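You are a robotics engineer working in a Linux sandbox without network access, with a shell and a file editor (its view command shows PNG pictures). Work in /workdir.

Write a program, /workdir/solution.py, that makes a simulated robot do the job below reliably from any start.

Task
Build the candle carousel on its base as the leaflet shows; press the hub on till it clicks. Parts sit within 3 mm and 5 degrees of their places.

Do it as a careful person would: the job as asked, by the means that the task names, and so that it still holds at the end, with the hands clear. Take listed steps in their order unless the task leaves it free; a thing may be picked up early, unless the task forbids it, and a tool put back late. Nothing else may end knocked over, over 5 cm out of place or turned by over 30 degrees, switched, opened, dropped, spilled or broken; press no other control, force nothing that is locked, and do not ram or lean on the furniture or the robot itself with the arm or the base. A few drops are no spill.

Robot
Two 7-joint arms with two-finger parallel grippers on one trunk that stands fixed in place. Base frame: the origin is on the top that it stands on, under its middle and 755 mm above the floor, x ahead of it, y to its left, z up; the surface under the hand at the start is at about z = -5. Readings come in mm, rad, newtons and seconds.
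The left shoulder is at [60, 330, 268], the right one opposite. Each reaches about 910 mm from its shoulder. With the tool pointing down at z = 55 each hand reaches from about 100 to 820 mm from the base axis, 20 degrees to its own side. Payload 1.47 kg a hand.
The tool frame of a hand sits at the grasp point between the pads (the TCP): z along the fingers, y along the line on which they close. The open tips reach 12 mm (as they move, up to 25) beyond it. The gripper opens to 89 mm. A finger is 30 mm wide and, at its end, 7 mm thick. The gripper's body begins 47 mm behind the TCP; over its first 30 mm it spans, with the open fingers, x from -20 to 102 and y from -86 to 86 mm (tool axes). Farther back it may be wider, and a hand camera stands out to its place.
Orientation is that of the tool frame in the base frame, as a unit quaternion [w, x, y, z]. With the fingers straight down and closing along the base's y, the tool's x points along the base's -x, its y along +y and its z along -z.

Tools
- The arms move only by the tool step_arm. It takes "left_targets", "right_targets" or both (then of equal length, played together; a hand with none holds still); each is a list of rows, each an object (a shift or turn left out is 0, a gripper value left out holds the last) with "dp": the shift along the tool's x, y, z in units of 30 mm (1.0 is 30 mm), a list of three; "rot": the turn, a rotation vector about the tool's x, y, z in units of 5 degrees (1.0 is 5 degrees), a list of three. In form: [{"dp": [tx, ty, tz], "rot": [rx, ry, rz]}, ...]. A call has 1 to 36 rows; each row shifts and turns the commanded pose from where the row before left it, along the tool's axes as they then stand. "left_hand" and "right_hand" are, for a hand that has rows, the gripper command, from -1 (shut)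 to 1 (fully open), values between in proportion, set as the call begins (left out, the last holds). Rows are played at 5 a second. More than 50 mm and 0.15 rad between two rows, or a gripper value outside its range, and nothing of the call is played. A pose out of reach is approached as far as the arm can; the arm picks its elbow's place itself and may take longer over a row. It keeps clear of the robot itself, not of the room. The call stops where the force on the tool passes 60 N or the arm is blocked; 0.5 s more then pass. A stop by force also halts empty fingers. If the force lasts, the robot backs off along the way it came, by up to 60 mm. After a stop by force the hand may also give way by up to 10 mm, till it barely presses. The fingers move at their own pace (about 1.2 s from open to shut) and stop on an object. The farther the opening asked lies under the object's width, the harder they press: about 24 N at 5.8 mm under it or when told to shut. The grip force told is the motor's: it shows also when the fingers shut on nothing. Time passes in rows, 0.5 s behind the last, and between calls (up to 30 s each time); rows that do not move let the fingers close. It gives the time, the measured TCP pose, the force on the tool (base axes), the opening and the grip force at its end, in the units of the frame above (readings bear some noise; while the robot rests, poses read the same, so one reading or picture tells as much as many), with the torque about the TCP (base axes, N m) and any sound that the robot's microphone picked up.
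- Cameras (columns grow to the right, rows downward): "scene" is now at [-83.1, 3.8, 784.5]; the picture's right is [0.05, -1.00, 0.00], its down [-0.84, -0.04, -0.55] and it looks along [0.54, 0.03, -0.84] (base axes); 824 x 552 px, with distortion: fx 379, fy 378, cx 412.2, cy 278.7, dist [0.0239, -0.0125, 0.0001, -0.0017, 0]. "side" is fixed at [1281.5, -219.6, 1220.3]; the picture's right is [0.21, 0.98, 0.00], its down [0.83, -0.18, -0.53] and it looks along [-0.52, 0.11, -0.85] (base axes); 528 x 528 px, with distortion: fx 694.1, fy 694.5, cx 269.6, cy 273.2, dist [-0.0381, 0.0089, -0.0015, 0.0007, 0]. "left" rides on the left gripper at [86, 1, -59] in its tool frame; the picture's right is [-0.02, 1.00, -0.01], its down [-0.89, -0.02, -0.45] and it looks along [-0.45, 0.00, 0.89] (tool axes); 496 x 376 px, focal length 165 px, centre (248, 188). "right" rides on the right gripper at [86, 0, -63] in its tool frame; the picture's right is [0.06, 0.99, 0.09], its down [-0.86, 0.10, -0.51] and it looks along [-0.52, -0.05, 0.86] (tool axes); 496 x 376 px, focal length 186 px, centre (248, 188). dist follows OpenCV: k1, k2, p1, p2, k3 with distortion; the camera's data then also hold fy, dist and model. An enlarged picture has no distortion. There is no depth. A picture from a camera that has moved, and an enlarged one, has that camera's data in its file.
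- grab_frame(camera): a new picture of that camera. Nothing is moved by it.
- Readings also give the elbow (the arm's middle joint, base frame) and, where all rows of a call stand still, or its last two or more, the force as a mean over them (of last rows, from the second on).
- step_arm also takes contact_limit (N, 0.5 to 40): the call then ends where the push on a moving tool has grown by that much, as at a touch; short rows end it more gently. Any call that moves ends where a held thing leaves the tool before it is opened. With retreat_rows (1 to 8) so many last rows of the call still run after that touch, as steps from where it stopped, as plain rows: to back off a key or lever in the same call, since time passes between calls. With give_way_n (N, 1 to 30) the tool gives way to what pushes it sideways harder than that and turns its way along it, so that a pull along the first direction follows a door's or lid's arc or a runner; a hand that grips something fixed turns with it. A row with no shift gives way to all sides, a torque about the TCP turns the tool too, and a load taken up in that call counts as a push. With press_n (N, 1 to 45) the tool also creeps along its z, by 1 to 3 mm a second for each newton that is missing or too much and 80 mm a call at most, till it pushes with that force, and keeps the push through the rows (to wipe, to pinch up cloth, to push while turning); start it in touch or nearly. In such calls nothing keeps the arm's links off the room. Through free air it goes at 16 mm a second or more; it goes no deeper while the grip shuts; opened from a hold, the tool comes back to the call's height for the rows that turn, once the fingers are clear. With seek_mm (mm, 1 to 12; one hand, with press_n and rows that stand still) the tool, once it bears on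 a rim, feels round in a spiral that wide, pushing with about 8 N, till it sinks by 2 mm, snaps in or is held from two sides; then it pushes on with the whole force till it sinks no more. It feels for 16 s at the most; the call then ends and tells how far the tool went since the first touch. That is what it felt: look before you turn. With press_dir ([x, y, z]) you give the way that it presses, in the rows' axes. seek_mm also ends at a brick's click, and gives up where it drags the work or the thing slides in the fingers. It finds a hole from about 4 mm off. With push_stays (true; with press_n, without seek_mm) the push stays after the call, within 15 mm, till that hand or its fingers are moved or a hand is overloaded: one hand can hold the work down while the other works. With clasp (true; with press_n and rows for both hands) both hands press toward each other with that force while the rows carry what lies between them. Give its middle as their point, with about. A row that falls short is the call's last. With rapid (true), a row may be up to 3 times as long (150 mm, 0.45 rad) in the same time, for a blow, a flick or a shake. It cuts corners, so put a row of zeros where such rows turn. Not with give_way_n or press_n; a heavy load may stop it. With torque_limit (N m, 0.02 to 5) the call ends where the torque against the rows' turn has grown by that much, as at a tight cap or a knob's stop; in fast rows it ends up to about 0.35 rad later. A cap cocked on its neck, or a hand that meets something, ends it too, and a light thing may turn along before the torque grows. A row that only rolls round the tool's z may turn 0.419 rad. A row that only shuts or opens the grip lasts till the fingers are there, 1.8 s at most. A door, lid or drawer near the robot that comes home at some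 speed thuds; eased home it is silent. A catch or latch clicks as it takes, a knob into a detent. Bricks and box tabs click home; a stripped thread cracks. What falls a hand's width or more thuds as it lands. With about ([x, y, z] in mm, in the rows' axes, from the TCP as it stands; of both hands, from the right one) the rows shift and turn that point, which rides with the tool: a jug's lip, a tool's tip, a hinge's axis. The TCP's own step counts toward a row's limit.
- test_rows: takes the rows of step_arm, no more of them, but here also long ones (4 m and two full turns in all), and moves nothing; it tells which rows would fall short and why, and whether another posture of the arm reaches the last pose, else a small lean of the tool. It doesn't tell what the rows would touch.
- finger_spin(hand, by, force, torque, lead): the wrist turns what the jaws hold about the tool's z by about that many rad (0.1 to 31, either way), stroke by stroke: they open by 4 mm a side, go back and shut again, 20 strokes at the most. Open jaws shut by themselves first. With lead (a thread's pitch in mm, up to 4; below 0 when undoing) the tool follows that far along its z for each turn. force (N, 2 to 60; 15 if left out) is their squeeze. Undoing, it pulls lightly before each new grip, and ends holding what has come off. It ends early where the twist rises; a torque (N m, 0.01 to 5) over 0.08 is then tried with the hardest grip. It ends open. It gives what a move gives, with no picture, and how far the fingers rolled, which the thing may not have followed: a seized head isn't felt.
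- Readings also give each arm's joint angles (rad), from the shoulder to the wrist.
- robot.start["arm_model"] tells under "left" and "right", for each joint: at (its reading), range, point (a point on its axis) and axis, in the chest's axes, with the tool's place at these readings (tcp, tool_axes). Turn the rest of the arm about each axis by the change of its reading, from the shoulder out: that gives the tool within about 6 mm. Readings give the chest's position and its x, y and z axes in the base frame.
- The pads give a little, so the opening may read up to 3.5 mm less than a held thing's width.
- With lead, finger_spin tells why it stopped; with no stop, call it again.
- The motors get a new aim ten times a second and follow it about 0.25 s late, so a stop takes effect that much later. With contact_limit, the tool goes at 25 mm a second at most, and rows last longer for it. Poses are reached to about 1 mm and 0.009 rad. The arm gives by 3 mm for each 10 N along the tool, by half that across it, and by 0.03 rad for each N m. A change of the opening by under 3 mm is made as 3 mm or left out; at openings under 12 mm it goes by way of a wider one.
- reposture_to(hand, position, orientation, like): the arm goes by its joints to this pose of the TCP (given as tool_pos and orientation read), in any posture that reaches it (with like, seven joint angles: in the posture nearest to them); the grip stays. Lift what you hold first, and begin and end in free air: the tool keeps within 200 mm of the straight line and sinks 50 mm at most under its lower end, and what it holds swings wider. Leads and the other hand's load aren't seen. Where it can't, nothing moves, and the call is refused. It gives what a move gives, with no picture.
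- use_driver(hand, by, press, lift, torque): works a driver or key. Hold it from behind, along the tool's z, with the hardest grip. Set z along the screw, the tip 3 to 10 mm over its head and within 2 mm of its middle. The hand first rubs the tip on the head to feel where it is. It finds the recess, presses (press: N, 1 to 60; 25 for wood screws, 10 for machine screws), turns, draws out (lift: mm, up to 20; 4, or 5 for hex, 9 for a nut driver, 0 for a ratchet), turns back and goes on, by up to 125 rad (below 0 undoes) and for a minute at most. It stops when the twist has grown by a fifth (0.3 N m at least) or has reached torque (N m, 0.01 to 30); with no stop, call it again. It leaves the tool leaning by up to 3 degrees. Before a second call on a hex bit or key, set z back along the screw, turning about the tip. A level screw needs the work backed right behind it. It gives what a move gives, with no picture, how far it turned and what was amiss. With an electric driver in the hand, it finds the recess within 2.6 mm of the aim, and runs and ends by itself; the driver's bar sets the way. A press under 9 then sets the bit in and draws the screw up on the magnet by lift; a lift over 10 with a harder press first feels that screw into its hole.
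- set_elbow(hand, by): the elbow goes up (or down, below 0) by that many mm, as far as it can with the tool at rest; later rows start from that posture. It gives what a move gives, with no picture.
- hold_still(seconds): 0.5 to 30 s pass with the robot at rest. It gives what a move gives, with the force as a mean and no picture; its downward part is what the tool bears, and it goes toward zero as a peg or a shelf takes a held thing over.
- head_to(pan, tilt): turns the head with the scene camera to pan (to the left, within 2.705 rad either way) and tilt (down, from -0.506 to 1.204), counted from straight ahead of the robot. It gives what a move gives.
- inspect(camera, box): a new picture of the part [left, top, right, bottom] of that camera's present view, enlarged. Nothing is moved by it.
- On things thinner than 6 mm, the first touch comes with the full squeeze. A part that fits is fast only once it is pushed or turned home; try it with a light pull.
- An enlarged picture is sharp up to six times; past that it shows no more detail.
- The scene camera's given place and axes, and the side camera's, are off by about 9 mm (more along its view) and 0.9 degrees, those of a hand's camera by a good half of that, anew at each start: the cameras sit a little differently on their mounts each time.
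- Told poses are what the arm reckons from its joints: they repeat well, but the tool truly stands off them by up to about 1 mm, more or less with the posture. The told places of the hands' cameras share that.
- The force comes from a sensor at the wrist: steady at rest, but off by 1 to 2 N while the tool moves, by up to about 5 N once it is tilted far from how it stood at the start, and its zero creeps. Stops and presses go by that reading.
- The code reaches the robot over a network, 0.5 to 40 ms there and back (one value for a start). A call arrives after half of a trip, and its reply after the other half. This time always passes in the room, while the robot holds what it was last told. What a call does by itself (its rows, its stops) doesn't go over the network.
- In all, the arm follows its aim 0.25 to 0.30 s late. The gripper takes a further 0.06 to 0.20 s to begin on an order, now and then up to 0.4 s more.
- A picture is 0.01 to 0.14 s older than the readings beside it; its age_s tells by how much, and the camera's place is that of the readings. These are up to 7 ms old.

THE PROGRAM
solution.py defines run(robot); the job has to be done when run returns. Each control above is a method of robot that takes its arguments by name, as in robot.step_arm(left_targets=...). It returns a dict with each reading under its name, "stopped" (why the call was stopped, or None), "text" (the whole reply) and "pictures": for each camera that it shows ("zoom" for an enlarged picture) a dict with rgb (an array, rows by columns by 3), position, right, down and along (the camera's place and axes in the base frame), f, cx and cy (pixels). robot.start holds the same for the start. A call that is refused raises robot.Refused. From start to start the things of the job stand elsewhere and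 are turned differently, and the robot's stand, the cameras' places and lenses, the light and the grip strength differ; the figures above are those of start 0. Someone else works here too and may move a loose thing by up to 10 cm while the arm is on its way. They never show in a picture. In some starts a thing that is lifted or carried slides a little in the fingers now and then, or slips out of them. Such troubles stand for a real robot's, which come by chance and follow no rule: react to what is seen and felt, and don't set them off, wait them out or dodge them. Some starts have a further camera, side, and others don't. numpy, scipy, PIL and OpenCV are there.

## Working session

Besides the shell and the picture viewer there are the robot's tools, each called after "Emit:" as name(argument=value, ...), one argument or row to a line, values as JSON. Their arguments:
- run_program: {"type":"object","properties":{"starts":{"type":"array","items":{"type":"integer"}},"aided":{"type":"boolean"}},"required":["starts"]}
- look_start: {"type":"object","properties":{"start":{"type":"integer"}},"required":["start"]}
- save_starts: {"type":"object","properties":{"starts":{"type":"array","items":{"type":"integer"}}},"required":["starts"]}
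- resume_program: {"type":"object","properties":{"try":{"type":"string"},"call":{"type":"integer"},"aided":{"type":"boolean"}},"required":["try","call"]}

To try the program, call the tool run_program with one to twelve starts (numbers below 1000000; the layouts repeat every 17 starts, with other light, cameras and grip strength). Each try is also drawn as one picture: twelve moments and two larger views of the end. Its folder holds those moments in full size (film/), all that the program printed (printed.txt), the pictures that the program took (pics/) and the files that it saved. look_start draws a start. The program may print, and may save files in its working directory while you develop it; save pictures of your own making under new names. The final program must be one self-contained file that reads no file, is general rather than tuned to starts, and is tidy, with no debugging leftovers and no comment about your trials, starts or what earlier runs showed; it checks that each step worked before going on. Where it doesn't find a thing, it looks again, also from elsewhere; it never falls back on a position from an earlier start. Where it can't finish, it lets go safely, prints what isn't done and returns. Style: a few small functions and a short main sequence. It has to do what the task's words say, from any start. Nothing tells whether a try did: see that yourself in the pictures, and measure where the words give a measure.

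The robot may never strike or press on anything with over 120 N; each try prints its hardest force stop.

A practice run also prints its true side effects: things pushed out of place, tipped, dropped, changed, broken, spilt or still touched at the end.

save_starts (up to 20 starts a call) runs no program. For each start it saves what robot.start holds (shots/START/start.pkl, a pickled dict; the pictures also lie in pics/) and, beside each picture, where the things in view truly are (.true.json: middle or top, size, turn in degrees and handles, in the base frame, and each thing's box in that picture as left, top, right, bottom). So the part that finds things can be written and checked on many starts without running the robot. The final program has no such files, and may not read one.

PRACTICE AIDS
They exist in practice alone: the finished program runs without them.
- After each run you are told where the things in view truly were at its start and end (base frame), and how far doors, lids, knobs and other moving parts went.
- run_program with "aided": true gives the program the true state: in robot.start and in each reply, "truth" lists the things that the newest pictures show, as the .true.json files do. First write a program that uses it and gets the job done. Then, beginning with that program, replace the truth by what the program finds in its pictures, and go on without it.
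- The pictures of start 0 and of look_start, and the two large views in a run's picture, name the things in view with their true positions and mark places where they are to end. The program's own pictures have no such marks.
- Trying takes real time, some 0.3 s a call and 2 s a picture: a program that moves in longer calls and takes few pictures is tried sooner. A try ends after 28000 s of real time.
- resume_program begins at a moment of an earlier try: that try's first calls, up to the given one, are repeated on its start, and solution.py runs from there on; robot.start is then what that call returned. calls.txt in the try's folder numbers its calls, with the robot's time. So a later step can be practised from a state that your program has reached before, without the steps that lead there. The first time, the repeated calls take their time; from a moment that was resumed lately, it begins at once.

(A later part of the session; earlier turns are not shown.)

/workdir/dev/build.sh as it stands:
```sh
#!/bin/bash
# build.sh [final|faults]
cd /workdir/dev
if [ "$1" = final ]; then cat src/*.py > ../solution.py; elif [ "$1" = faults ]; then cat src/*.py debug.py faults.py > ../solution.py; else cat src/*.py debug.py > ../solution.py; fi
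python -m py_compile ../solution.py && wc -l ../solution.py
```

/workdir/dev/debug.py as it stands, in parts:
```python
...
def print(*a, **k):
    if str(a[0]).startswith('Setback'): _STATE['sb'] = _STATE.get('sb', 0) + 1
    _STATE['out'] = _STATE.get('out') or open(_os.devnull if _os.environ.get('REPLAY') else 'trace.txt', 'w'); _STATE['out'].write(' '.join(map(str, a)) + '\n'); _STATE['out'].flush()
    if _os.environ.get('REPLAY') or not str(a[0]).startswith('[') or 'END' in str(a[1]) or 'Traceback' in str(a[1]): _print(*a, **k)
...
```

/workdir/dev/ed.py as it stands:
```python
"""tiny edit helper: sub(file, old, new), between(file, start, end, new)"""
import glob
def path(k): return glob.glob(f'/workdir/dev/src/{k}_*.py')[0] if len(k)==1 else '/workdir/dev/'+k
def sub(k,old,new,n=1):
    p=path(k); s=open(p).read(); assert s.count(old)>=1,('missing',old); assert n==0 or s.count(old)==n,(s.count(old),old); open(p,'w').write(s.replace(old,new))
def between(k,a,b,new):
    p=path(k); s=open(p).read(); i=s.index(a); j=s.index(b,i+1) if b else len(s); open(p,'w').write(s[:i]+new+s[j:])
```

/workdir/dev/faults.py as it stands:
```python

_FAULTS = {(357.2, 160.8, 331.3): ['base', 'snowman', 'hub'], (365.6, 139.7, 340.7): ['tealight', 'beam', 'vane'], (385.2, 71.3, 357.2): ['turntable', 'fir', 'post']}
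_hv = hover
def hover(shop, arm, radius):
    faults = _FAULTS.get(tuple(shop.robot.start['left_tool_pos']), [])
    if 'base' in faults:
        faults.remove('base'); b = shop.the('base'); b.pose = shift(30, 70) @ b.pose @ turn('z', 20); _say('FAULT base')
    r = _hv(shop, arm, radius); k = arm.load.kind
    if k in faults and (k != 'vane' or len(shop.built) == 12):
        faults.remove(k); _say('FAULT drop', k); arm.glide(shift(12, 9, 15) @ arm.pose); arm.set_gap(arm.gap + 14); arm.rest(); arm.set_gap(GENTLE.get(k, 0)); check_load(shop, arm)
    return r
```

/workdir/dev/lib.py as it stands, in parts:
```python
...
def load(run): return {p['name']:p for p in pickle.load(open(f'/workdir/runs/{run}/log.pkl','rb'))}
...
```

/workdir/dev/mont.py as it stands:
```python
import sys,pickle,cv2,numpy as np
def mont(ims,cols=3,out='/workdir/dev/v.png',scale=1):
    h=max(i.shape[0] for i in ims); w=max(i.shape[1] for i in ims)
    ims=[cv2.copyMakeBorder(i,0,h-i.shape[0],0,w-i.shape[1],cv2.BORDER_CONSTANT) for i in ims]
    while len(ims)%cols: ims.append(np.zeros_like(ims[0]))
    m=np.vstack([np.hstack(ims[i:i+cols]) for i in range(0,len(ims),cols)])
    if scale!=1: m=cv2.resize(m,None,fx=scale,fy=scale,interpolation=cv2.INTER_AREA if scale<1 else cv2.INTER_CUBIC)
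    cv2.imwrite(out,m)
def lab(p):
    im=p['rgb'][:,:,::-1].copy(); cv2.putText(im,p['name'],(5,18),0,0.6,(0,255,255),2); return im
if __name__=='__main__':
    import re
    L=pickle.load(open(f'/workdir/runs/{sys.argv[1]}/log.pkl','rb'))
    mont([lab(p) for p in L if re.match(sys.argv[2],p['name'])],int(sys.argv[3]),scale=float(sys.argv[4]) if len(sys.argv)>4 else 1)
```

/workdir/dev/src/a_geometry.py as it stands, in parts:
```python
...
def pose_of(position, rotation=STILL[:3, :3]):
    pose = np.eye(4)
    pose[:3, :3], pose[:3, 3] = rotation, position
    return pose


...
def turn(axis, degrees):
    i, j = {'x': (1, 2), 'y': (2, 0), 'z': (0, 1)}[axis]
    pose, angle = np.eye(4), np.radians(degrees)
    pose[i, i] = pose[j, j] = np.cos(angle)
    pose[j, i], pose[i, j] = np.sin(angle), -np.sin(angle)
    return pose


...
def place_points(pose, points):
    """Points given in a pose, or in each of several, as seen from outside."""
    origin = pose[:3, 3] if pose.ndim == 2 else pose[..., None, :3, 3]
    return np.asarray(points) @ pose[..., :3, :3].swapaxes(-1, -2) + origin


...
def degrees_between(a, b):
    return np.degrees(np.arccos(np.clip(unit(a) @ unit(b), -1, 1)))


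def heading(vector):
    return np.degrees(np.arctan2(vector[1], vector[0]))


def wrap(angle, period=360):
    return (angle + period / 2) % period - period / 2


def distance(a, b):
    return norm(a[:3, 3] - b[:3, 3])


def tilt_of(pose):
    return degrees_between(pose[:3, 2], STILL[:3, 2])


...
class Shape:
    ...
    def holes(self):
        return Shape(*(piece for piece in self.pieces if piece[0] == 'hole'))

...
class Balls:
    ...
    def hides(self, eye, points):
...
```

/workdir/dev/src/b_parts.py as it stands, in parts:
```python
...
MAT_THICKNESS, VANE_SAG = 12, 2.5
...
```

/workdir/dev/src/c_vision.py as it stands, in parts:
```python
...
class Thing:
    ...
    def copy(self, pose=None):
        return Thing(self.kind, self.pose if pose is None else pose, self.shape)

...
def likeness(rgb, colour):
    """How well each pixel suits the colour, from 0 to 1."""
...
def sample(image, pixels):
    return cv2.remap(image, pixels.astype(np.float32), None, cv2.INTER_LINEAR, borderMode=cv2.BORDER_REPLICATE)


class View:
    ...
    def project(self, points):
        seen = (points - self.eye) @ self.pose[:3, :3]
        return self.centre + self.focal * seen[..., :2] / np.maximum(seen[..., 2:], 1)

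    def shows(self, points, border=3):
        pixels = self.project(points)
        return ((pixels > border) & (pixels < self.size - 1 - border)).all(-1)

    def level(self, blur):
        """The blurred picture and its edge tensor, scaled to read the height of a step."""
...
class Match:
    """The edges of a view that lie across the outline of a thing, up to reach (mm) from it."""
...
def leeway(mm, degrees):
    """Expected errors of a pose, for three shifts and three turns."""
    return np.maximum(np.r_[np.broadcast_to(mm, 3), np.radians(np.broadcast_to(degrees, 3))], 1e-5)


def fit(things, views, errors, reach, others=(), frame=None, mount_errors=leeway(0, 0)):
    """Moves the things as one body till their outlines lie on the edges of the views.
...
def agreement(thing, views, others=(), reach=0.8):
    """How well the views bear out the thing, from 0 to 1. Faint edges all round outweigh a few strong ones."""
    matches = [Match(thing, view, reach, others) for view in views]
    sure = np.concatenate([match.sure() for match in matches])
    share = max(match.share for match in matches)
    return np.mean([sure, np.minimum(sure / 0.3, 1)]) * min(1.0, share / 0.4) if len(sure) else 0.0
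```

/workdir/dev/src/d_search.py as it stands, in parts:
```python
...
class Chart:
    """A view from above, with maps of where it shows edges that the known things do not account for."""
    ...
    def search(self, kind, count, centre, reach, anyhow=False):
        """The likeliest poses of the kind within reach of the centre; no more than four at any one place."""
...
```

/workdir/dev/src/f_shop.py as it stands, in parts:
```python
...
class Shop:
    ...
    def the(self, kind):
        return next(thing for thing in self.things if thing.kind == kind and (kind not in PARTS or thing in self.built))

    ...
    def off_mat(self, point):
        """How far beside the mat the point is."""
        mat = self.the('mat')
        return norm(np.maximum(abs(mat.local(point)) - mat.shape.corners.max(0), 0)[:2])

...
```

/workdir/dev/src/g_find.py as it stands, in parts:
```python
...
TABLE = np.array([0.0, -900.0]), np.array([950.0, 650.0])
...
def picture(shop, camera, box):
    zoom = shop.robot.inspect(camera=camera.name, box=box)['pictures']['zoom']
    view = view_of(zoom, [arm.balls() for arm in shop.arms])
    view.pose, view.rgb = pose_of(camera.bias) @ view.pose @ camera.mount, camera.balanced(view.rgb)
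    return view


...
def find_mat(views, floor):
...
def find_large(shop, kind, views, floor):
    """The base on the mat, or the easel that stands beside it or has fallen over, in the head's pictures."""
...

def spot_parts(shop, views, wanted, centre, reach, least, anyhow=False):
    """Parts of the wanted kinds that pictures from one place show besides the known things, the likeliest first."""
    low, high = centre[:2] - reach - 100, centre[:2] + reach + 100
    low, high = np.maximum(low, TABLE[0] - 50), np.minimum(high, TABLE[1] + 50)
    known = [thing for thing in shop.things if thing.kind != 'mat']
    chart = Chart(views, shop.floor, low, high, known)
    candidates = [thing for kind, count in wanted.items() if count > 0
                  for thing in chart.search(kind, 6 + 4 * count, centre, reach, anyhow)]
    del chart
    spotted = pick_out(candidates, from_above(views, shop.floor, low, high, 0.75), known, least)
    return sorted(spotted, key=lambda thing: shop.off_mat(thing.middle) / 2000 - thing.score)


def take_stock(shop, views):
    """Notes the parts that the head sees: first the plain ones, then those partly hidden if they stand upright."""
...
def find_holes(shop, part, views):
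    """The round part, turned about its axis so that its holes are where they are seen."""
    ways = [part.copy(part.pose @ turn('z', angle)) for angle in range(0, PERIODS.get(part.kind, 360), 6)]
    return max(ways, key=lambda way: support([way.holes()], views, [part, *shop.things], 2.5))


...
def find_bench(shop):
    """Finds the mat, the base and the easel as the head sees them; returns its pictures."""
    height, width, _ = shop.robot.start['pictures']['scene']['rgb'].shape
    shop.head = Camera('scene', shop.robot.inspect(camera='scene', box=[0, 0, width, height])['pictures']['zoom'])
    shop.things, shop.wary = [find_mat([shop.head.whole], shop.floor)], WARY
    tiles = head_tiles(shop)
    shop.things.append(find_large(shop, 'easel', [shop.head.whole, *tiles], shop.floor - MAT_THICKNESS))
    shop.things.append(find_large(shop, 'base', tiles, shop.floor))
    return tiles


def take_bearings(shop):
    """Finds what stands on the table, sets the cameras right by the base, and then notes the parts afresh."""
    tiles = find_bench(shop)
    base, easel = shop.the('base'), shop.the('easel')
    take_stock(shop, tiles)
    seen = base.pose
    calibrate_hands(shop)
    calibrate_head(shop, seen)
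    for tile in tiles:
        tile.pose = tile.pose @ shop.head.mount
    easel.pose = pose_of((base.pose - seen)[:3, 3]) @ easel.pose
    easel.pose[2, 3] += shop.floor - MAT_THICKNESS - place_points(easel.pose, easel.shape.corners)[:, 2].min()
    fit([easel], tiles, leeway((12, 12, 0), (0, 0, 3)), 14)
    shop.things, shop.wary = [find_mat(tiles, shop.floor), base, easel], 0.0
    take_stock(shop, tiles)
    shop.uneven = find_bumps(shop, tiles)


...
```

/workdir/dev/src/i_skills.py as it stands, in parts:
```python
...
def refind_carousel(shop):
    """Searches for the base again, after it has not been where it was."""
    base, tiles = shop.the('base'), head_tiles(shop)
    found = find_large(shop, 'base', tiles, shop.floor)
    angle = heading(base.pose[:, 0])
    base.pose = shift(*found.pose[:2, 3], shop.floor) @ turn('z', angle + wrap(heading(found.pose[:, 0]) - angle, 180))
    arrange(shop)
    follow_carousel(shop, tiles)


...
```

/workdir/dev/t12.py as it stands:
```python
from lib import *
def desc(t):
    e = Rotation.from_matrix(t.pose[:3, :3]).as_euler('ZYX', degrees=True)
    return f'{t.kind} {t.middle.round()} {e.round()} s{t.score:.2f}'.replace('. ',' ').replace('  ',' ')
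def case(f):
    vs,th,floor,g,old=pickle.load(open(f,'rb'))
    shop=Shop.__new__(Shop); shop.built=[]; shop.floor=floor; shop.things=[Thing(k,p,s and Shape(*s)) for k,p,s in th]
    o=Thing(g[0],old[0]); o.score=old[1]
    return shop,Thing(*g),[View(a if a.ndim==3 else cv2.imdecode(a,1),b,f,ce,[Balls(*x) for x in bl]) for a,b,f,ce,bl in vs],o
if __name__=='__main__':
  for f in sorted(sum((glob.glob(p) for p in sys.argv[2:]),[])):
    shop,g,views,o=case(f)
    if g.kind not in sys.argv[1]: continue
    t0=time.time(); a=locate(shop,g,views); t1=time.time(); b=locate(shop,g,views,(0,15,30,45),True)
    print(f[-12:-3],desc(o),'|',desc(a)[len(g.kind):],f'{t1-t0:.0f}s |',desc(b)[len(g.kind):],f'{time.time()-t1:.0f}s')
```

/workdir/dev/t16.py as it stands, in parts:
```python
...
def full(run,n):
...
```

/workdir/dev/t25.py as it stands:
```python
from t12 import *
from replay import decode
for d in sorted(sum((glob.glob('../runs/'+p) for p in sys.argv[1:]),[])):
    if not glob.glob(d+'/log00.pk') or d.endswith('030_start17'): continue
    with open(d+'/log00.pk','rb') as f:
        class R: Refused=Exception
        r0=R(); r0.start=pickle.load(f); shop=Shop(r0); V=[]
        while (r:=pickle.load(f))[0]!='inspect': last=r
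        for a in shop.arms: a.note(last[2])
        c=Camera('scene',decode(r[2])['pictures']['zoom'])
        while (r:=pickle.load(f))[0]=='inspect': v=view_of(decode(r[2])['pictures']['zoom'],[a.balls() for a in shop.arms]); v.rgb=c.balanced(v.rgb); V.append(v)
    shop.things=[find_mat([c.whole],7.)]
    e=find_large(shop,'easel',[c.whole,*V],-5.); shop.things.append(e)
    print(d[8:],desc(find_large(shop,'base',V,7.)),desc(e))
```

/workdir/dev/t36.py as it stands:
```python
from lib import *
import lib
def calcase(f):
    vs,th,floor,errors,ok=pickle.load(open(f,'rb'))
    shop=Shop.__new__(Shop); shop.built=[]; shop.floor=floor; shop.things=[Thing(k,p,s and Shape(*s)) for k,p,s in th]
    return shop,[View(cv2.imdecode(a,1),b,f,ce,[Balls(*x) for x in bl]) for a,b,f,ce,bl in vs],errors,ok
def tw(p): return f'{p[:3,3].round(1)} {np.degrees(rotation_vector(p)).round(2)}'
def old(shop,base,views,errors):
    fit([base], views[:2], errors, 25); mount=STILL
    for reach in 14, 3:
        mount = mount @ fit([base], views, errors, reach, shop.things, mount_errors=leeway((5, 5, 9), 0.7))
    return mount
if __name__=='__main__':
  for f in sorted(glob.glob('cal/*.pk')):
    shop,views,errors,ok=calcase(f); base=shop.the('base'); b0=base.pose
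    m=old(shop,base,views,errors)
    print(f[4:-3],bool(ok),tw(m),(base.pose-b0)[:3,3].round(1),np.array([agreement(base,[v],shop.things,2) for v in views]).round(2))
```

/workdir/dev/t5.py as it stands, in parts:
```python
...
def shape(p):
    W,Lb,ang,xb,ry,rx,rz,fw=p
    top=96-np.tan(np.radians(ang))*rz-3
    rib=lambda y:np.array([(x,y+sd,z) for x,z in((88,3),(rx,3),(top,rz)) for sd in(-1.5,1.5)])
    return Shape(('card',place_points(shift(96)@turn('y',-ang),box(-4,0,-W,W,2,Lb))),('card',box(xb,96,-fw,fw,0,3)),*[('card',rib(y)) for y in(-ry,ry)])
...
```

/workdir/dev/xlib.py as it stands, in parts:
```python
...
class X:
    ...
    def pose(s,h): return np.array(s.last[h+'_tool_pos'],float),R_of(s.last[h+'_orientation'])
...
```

View /workdir/dev/v.png

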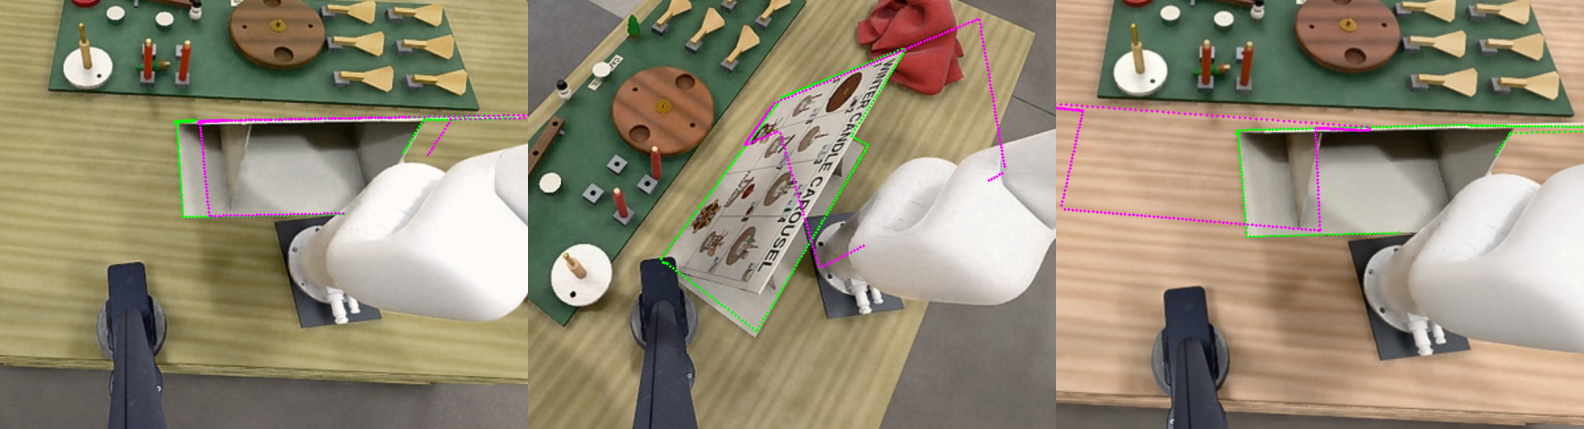

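```bash
cd /workdir/dev && python - <<'EOF'
s=open('t25.py').read()
s=s[:s.index("    e=find_large")]+"""    views=[c.whole,*V]; c.whole.blockers=V[0].blockers; chart = Chart(views, -5., *TABLE, slack=6.0)
    C=[thing for thing in chart.search('easel', 60, shop.the('mat').middle, 550) if tilt_of(thing.pose) > 45 or (shop.off_mat(thing.middle) > 50)][:10]
    F=[]
    for i,thing in enumerate(C):
        lean = tilt_of(thing.pose) / 40+1; fit([thing], views, leeway(12, (lean, lean, 12)), 12); thing.score = agreement(thing, views, reach=2)
        sure=np.concatenate([Match(thing,v,2,[]).sure() for v in views]).mean()
        skin=thing.shape.skin; rng=np.random.default_rng(0)
        P=place_points(thing.pose,np.vstack([rng.dirichlet(np.full(len(cs),.3),200)@cs for _,cs in thing.shape.pieces[:2]]))
        v=c.whole; P=P[v.shows(P)&~np.any([b.hides(v.eye,P) for b in v.blockers],0)]
        rgb=sample(v.level(0.8)[0],v.project(P)[None]); S=cv2.cvtColor(rgb/255,cv2.COLOR_RGB2HSV)[0,:,1]
        F.append((thing.pose,thing.score,sure,S,likeness(rgb,'card').mean(),likeness(rgb,'white').mean()))
    pickle.dump(F,open('cal/easel_'+d[8:]+'.ek','wb'))
"""
open('t40.py','w').write(s)
EOF
export OMP_NUM_THREADS=1 OPENBLAS_NUM_THREADS=1; (python t40.py '029_*' '030_*' '032_*' & python t40.py '034_*' '033_start20[5689]' '033_start21[068]'; wait); cat > t41.py <<'EOF'
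from lib import *
for f in sorted(glob.glob('cal/*.ek')):
    F=pickle.load(open(f,'rb')); b=max(F,key=lambda x:x[1]+x[2]-np.median(x[3]))
    same=np.array([distance(x[0],b[0])<25 and degrees_between(x[0][:3,1],b[0][:3,1])<8 for x in F])
    X=np.array([(x[1],x[2],np.clip((.3-x[3])/.12,0,1).mean(),x[5]) for x in F]); X=np.c_[X,X[:,0]*X[:,2]]
    print(f[10:-3],int(f[:-3].split('start')[1])%17,' | '.join(f'{a:.2f} {w:.2f}' for a,w in zip(X[same].max(0),X[~same].max(0))))
EOF
python t41.py
```

```text
029_start26 9 0.74 0.42 | 0.66 0.33 | 0.84 0.71 | 0.91 0.75 | 0.62 0.23
029_start27 10 0.80 0.63 | 0.68 0.52 | 0.94 0.79 | 0.98 0.86 | 0.75 0.49
029_start28 11 0.90 0.51 | 0.86 0.42 | 0.90 0.73 | 0.97 0.78 | 0.81 0.34
029_start30 13 0.74 0.58 | 0.54 0.42 | 0.88 0.72 | 0.90 0.82 | 0.65 0.42
029_start37 3 0.87 0.58 | 0.80 0.51 | 0.92 0.86 | 0.96 0.90 | 0.80 0.50
029_start40 6 0.84 0.60 | 0.69 0.46 | 0.87 0.85 | 0.91 0.87 | 0.73 0.51
030_start18 1 0.84 0.49 | 0.71 0.41 | 0.91 0.75 | 0.94 0.78 | 0.77 0.34
030_start21 4 0.82 0.56 | 0.72 0.46 | 0.93 0.78 | 0.97 0.83 | 0.77 0.44
030_start22 5 0.92 0.72 | 0.84 0.65 | 0.83 0.79 | 0.88 0.84 | 0.77 0.55
030_start24 7 0.85 0.65 | 0.74 0.52 | 0.88 0.80 | 0.91 0.83 | 0.75 0.51
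030_start42 8 0.91 0.55 | 0.85 0.47 | 0.93 0.84 | 0.96 0.86 | 0.85 0.46
030_start44 10 0.75 0.62 | 0.60 0.48 | 0.90 0.90 | 0.94 0.94 | 0.68 0.53
030_start47 13 0.72 0.50 | 0.52 0.41 | 0.84 0.25 | 0.88 0.72 | 0.61 0.11
032_start100 15 0.75 0.42 | 0.61 0.32 | 0.84 0.77 | 0.89 0.85 | 0.63 0.30
032_start101 16 0.73 0.68 | 0.57 0.54 | 0.88 0.83 | 0.92 0.87 | 0.65 0.57
032_start102 0 0.91 0.60 | 0.86 0.53 | 0.95 0.92 | 0.98 0.95 | 0.87 0.50
032_start103 1 0.82 0.48 | 0.72 0.41 | 0.90 0.76 | 0.92 0.79 | 0.74 0.35
032_start104 2 0.92 0.53 | 0.86 0.49 | 0.85 0.78 | 0.90 0.83 | 0.78 0.34
032_start111 9 0.85 0.46 | 0.80 0.40 | 0.85 0.75 | 0.91 0.80 | 0.72 0.33
033_start205 1 0.88 0.66 | 0.78 0.54 | 0.89 0.86 | 0.92 0.88 | 0.79 0.56
033_start206 2 0.86 0.54 | 0.73 0.44 | 0.92 0.84 | 0.93 0.87 | 0.79 0.41
033_start208 4 0.85 0.56 | 0.76 0.47 | 0.91 0.90 | 0.96 0.94 | 0.77 0.50
033_start209 5 0.88 0.65 | 0.82 0.59 | 0.76 0.64 | 0.86 0.75 | 0.67 0.42
033_start210 6 0.75 0.60 | 0.56 0.43 | 0.88 0.86 | 0.92 0.88 | 0.66 0.52
033_start216 12 0.93 0.41 | 0.88 0.38 | 0.89 0.98 | 0.95 0.91 | 0.82 0.40
033_start218 14 0.86 0.61 | 0.79 0.53 | 0.93 0.86 | 0.97 0.91 | 0.80 0.47
034_start212 8 0.89 0.63 | 0.81 0.52 | 0.94 0.84 | 0.96 0.87 | 0.83 0.50
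034_start213 9 0.68 0.51 | 0.54 0.38 | 0.87 0.83 | 0.93 0.90 | 0.59 0.39
034_start214 10 0.77 0.55 | 0.65 0.43 | 0.92 0.80 | 0.97 0.87 | 0.71 0.42
034_start215 11 0.85 0.46 | 0.78 0.35 | 0.94 0.48 | 0.98 0.62 | 0.80 0.19
034_start217 13 0.70 0.54 | 0.50 0.41 | 0.86 0.28 | 0.89 0.72 | 0.60 0.12
034_start219 15 0.56 0.54 | 0.40 0.39 | 0.80 0.84 | 0.84 0.89 | 0.45 0.45
034_start220 16 0.85 0.71 | 0.72 0.59 | 0.89 0.84 | 0.92 0.87 | 0.76 0.60
034_start221 0 0.92 0.55 | 0.88 0.48 | 0.94 0.77 | 0.98 0.80 | 0.86 0.42
034_start224 3 0.76 0.47 | 0.60 0.33 | 0.91 0.72 | 0.96 0.81 | 0.69 0.34
034_start228 7 0.82 0.58 | 0.67 0.44 | 0.86 0.84 | 0.89 0.88 | 0.70 0.48
034_start229 8 0.79 0.56 | 0.62 0.46 | 0.94 0.77 | 0.97 0.80 | 0.75 0.37
034_start237 16 0.83 0.68 | 0.69 0.55 | 0.90 0.84 | 0.91 0.87 | 0.74 0.57
```

```bash
cd /workdir/dev && python - <<'EOF'
from ed import *
sub('g', """        lean = tilt_of(thing.pose) / 40
        fit([thing], views, leeway((12, 12, 6), (lean, lean, 12)), 12, screens)
""", """        lean = tilt_of(thing.pose) / 40 + shop.wary / 20
        fit([thing], views, leeway((12, 12, min(1 + 12 * lean, 12)), (lean, lean, 12)), 12, screens)
""")
sub('g', """def spot_parts(""", """def find_easel(shop, tiles):
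    whole = picture(shop, shop.head, [0, 0, *shop.head.whole.size.tolist()])
    return find_large(shop, 'easel', [whole, *tiles], shop.floor - MAT_THICKNESS)


def find_base(shop, tiles):
    found = find_large(shop, 'base', tiles, shop.floor)
    return found.copy(pose_of(found.pose[:3, 3]) @ turn('z', heading(found.pose[:, 0])))


def spot_parts(""")
sub('g', """    shop.things.append(find_large(shop, 'easel', [shop.head.whole, *tiles], shop.floor - MAT_THICKNESS))
    shop.things.append(find_large(shop, 'base', tiles, shop.floor))
""", """    shop.things.append(find_easel(shop, tiles))
    shop.things.append(find_base(shop, tiles))
""")
sub('g', """    base, easel = shop.the('base'), shop.the('easel')
    take_stock(shop, tiles)
    seen = base.pose
""", """    take_stock(shop, tiles)
    seen = shop.the('base').pose
""")
between('g', "    easel.pose = pose_of((base.pose - seen)", "    take_stock(shop, tiles)\n    shop.uneven", """    shop.things, shop.wary = [find_mat(tiles, shop.floor), shop.the('base')], 0.0
    shop.things.append(find_easel(shop, tiles))
""")
sub('g', """        mount = mount @ fit([base], views, errors, reach, shop.things, mount_errors=leeway((5, 5, 9), 0.7))
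""", """        mount = mount @ fit([base], views, errors, reach, shop.things, mount_errors=leeway((5, 5, 9), 0.7))
        if agreement(base.holes(), views, shop.things, 3) < 0.5:
            base.pose = find_holes(shop, base, views).pose
""")
sub('i', "    found = find_large(shop, 'base', tiles, shop.floor)\n", "    found = find_base(shop, tiles)\n")
EOF
cat > t42.py <<'EOF'
from t36 import *
for f in sorted(glob.glob('cal/*_0.pk'))[::2]:
  out=[]
  for yaw in 0,40:
    shop,views,errors,ok=calcase(f); base=shop.the('base')
    if not ok: continue
    base.pose=base.pose@turn('z',yaw); fit([base],views[:2],errors,25); A=[]
    for reach in 22,8,3:
        fit([base], views, errors, reach, shop.things, mount_errors=leeway((5, 5, 9), 0.7)); A.append(agreement(base.holes(), views, shop.things, 3))
        if A[-1]<.5: base.pose = find_holes(shop, base, views).pose
    out+=[np.round(A,2),round(wrap(heading(base.pose[:,0])-heading(ok[1][:,0]),180),2),distance(base.pose,ok[1]).round(2)]
  print(f[4:-3],*out)
EOF
python t42.py; ./build.sh
```

```text
032_start100_0 [0.96 0.96 0.96] 0.0 0.0 [0.4  0.96 0.96] -0.03 0.03
033_start205_0 [0.95 0.95 0.95] -0.0 0.0 [0.27 0.96 0.96] -0.01 0.02
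033_start208_0 [0.95 0.95 0.95] 0.0 0.01 [0.28 0.95 0.95] -0.03 0.02
033_start210_0 [0.92 0.92 0.92] 0.0 0.01 [0.18 0.92 0.92] 0.05 0.03
033_start218_0 [0.95 0.95 0.95] -0.0 0.0 [0.27 0.95 0.95] -0.01 0.05
034_start213_0 [0.96 0.96 0.96] -0.0 0.0 [0.35 0.96 0.96] 0.0 0.02
034_start215_0 [0.96 0.96 0.96] -0.0 0.0 [0.26 0.96 0.96] 0.03 0.02
034_start220_0 [0.96 0.96 0.96] -0.0 0.0 [0.27 0.96 0.96] 0.05 0.01
034_start224_0 [0.96 0.96 0.96] -0.0 0.0 [0.29 0.96 0.96] 0.04 0.04
034_start229_0
2185 ../solution.py
```

Emit:
run_program(
  starts=[66,168,202,253,15,287,185,151,32,230,234,229],
)

```text
start 66: the simulator could not run this start; take another

start 168: the simulator could not run this start; take another

start 202: the simulator could not run this start; take another

start 253: the program ran to its end; ended at 1232 s after 647 calls; force stops 0; side effects: none; picture: runs/036_start253/film.png
truly, at the start (base frame, mm): carousel base middle [508.0, -32.0, 35.0], turned 134.0 degrees; carousel turntable middle [130.0, 127.0, 76.0], turned 103.0 degrees; carousel fir middle [304.0, 88.0, 48.0], turned -109.0 degrees; carousel snowman middle [545.0, 96.0, 31.0], turned 21.0 degrees; tealight middle [389.0, 100.0, 22.0], turned -145.0 degrees; carousel post middle [269.0, 44.0, 73.0], turned -30.0 degrees; tealight middle [280.0, 178.0, 22.0], turned -87.0 degrees; carousel post middle [232.0, 76.0, 77.0], turned 128.0 degrees; carousel beam middle [428.0, 202.0, 24.0], turned -32.0 degrees; carousel vane middle [658.0, -147.0, 28.0], turned -52.0 degrees; carousel vane middle [587.0, -202.0, 28.0], turned -52.0 degrees; carousel vane middle [516.0, -257.0, 28.0], turned -52.0 degrees; carousel vane middle [747.0, -261.0, 28.0], turned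 -52.0 degrees; carousel vane middle [676.0, -317.0, 28.0], turned -52.0 degrees; carousel vane middle [605.0, -372.0, 28.0], turned -52.0 degrees; vane hub middle [242.0, 294.0, 36.0], turned -172.0 degrees
truly, at the end (base frame, mm): carousel base middle [508.0, -32.0, 35.0], turned 134.0 degrees; carousel turntable middle [508.0, -32.0, 111.0], turned -47.0 degrees; carousel fir middle [485.0, -8.0, 81.0], turned 27.0 degrees; carousel snowman middle [532.0, -57.0, 76.0], turned -92.0 degrees; tealight middle [562.0, 18.0, 39.0], turned -81.0 degrees; carousel post middle [269.0, 44.0, 73.0], turned -30.0 degrees; tealight middle [400.0, 82.0, 22.0], turned 75.0 degrees; carousel post middle [232.0, 76.0, 77.0], turned 128.0 degrees; carousel beam middle [428.0, 202.0, 24.0], turned -32.0 degrees; carousel vane middle [658.0, -147.0, 28.0], turned -52.0 degrees; carousel vane middle [587.0, -202.0, 28.0], turned -52.0 degrees; carousel vane middle [516.0, -257.0, 29.0], turned -52.0 degrees; carousel vane middle [747.0, -262.0, 28.0], turned -52.0 degrees; carousel vane middle [676.0, -317.0, 28.0], turned -52.0 degrees; carousel vane middle [605.0, -372.0, 28.0], turned -52.0 degrees; vane hub middle [242.0, 294.0, 36.0], turned -172.0 degrees
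Stopped: too many setbacks. Not built in: tealight, post, post, beam, hub, vane, vane, vane, vane, vane, vane.
[647] END setbacks 0 real 2072s cpu 315s sim 1232.4

start 15: the simulator could not run this start; take another

start 287: the simulator could not run this start; take another

start 185: the program ran to its end; ended at 1482 s after 839 calls; force stops 0; side effects: none; picture: runs/036_start185/film.png
truly, at the start (base frame, mm): carousel base middle [528.0, -22.0, 35.0], turned 130.0 degrees; carousel turntable middle [130.0, 127.0, 76.0], turned 103.0 degrees; carousel fir middle [304.0, 88.0, 48.0], turned -109.0 degrees; carousel snowman middle [545.0, 96.0, 31.0], turned 21.0 degrees; tealight middle [389.0, 100.0, 22.0], turned -145.0 degrees; carousel post middle [269.0, 44.0, 73.0], turned -30.0 degrees; tealight middle [280.0, 178.0, 22.0], turned -86.0 degrees; carousel post middle [232.0, 76.0, 77.0], turned 128.0 degrees; carousel beam middle [428.0, 202.0, 24.0], turned -32.0 degrees; carousel vane middle [658.0, -147.0, 28.0], turned -52.0 degrees; carousel vane middle [587.0, -202.0, 28.0], turned -52.0 degrees; carousel vane middle [516.0, -257.0, 28.0], turned -52.0 degrees; carousel vane middle [747.0, -262.0, 27.0], turned -53.0 degrees; carousel vane middle [605.0, -372.0, 28.0], turned -52.0 degrees; vane hub middle [242.0, 294.0, 36.0], turned -172.0 degrees; carousel board middle [460.0, -38.0, 13.0], turned 128.0 degrees
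truly, at the end (base frame, mm): carousel base middle [528.0, -22.0, 35.0], turned 130.0 degrees; carousel turntable middle [529.0, -22.0, 111.0], turned -51.0 degrees; carousel fir middle [508.0, 4.0, 81.0], turned 14.0 degrees; carousel snowman middle [550.0, -49.0, 76.0], turned -109.0 degrees; tealight middle [585.0, 25.0, 39.0], turned -29.0 degrees; carousel post middle [484.0, 32.0, 91.0], turned -38.0 degrees; tealight middle [472.0, -70.0, 39.0], turned 171.0 degrees; carousel post middle [574.0, -76.0, 91.0], turned -73.0 degrees; carousel beam middle [529.0, -22.0, 147.0], turned -50.0 degrees; carousel vane middle [501.0, -88.0, 181.0], turned -113.0 degrees; carousel vane middle [485.0, 35.0, 181.0], turned 127.0 degrees; carousel vane middle [572.0, -79.0, 181.0], turned -53.0 degrees; carousel vane middle [748.0, -261.0, 27.0], turned -53.0 degrees; carousel vane middle [457.0, -31.0, 181.0], turned -173.0 degrees; vane hub middle [529.0, -22.0, 188.0], turned 67.0 degrees
Stopped: no loose vane is to be seen. Not built in: vane, vane.
[839] END setbacks 0 real 2461s cpu 353s sim 1481.6

start 151: the simulator could not run this start; take another

start 32: the program did not end by itself; ended at 10 s after 16 calls; force stops 0; side effects: none; picture: runs/036_start32/film.png
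truly, at the start (base frame, mm): carousel base middle [517.0, -28.0, 35.0], turned 134.0 degrees; carousel turntable middle [130.0, 127.0, 76.0], turned 103.0 degrees; carousel fir middle [304.0, 88.0, 48.0], turned -109.0 degrees; carousel snowman middle [545.0, 96.0, 31.0], turned 21.0 degrees; tealight middle [389.0, 100.0, 22.0], turned -145.0 degrees; carousel post middle [269.0, 44.0, 73.0], turned -30.0 degrees; tealight middle [280.0, 178.0, 22.0], turned -87.0 degrees; carousel post middle [232.0, 76.0, 77.0], turned 128.0 degrees; carousel beam middle [428.0, 202.0, 24.0], turned -32.0 degrees; carousel vane middle [658.0, -147.0, 27.0], turned -53.0 degrees; carousel vane middle [587.0, -202.0, 28.0], turned -52.0 degrees; vane hub middle [242.0, 294.0, 36.0], turned -172.0 degrees; carousel board middle [460.0, -39.0, 13.0], turned 128.0 degrees; carousel leaflet middle [656.0, -307.0, 91.0], turned 123.0 degrees
truly, at the end (base frame, mm): carousel base middle [517.0, -28.0, 35.0], turned 134.0 degrees; carousel turntable middle [130.0, 127.0, 76.0], turned 103.0 degrees; carousel fir middle [304.0, 88.0, 48.0], turned -109.0 degrees; carousel snowman middle [545.0, 96.0, 31.0], turned 21.0 degrees; tealight middle [389.0, 100.0, 22.0], turned -145.0 degrees; carousel post middle [269.0, 44.0, 73.0], turned -30.0 degrees; tealight middle [280.0, 178.0, 22.0], turned -87.0 degrees; carousel post middle [232.0, 76.0, 77.0], turned 128.0 degrees; carousel beam middle [428.0, 202.0, 24.0], turned -32.0 degrees; carousel vane middle [658.0, -147.0, 27.0], turned -53.0 degrees; carousel vane middle [587.0, -202.0, 28.0], turned -52.0 degrees; vane hub middle [242.0, 294.0, 36.0], turned -172.0 degrees

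start 230: the simulator could not run this start; take another

start 234: the simulator could not run this start; take another

start 229: the simulator could not run this start; take another
```

```bash
cd /workdir; wc -l dev/src/*.py; cat dev/build.sh; df -h /workdir | tail -1; free -m
```

```text
  217 dev/src/a_geometry.py
   85 dev/src/b_parts.py
  237 dev/src/c_vision.py
  137 dev/src/d_search.py
  187 dev/src/e_arm.py
  156 dev/src/f_shop.py
  353 dev/src/g_find.py
  224 dev/src/h_plan.py
  464 dev/src/i_skills.py
 2060 total
#!/bin/bash
# build.sh [final|faults]
cd /workdir/dev
if [ "$1" = final ]; then cat src/*.py > ../solution.py; elif [ "$1" = faults ]; then cat src/*.py debug.py faults.py > ../solution.py; else cat src/*.py debug.py > ../solution.py; fi
python -m py_compile ../solution.py && wc -l ../solution.py
/dev/vda        252G   11G   71G  14% /
               total        used        free      shared  buff/cache   available
Mem:            3984         338        3511          13         373        3646
Swap:              0           0           0
```

```bash
cd /workdir; dmesg 2>/dev/null | grep -i -A3 'oom\|killed' | tail -40; cat dev/t34.py; ls runs/036_start229 runs/036_start66; cat runs/036_start229/printed.txt
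```

```text
from t12 import *
import resource,time
print('base',resource.getrusage(0).ru_maxrss//1024)
for f in sorted(glob.glob('stock/*.pk'))[:4]:
    shop,_,views,_=case(f); t=time.time(); take_stock(shop,views)
    print(f,len(shop.things)-3,' '.join(f'{t.kind[:2]}{t.score*100:.0f}' for t in shop.things[3:]),round(time.time()-t,1),resource.getrusage(0).ru_maxrss//1024)
spot_parts(shop,views,{'vane':15},shop.the('mat').middle,650,.35); print(resource.getrusage(0).ru_maxrss//1024)
runs/036_start229:
log00.pk
pics
printed.txt
solution.py

runs/036_start66:
log00.pk
pics
printed.txt
solution.py
```

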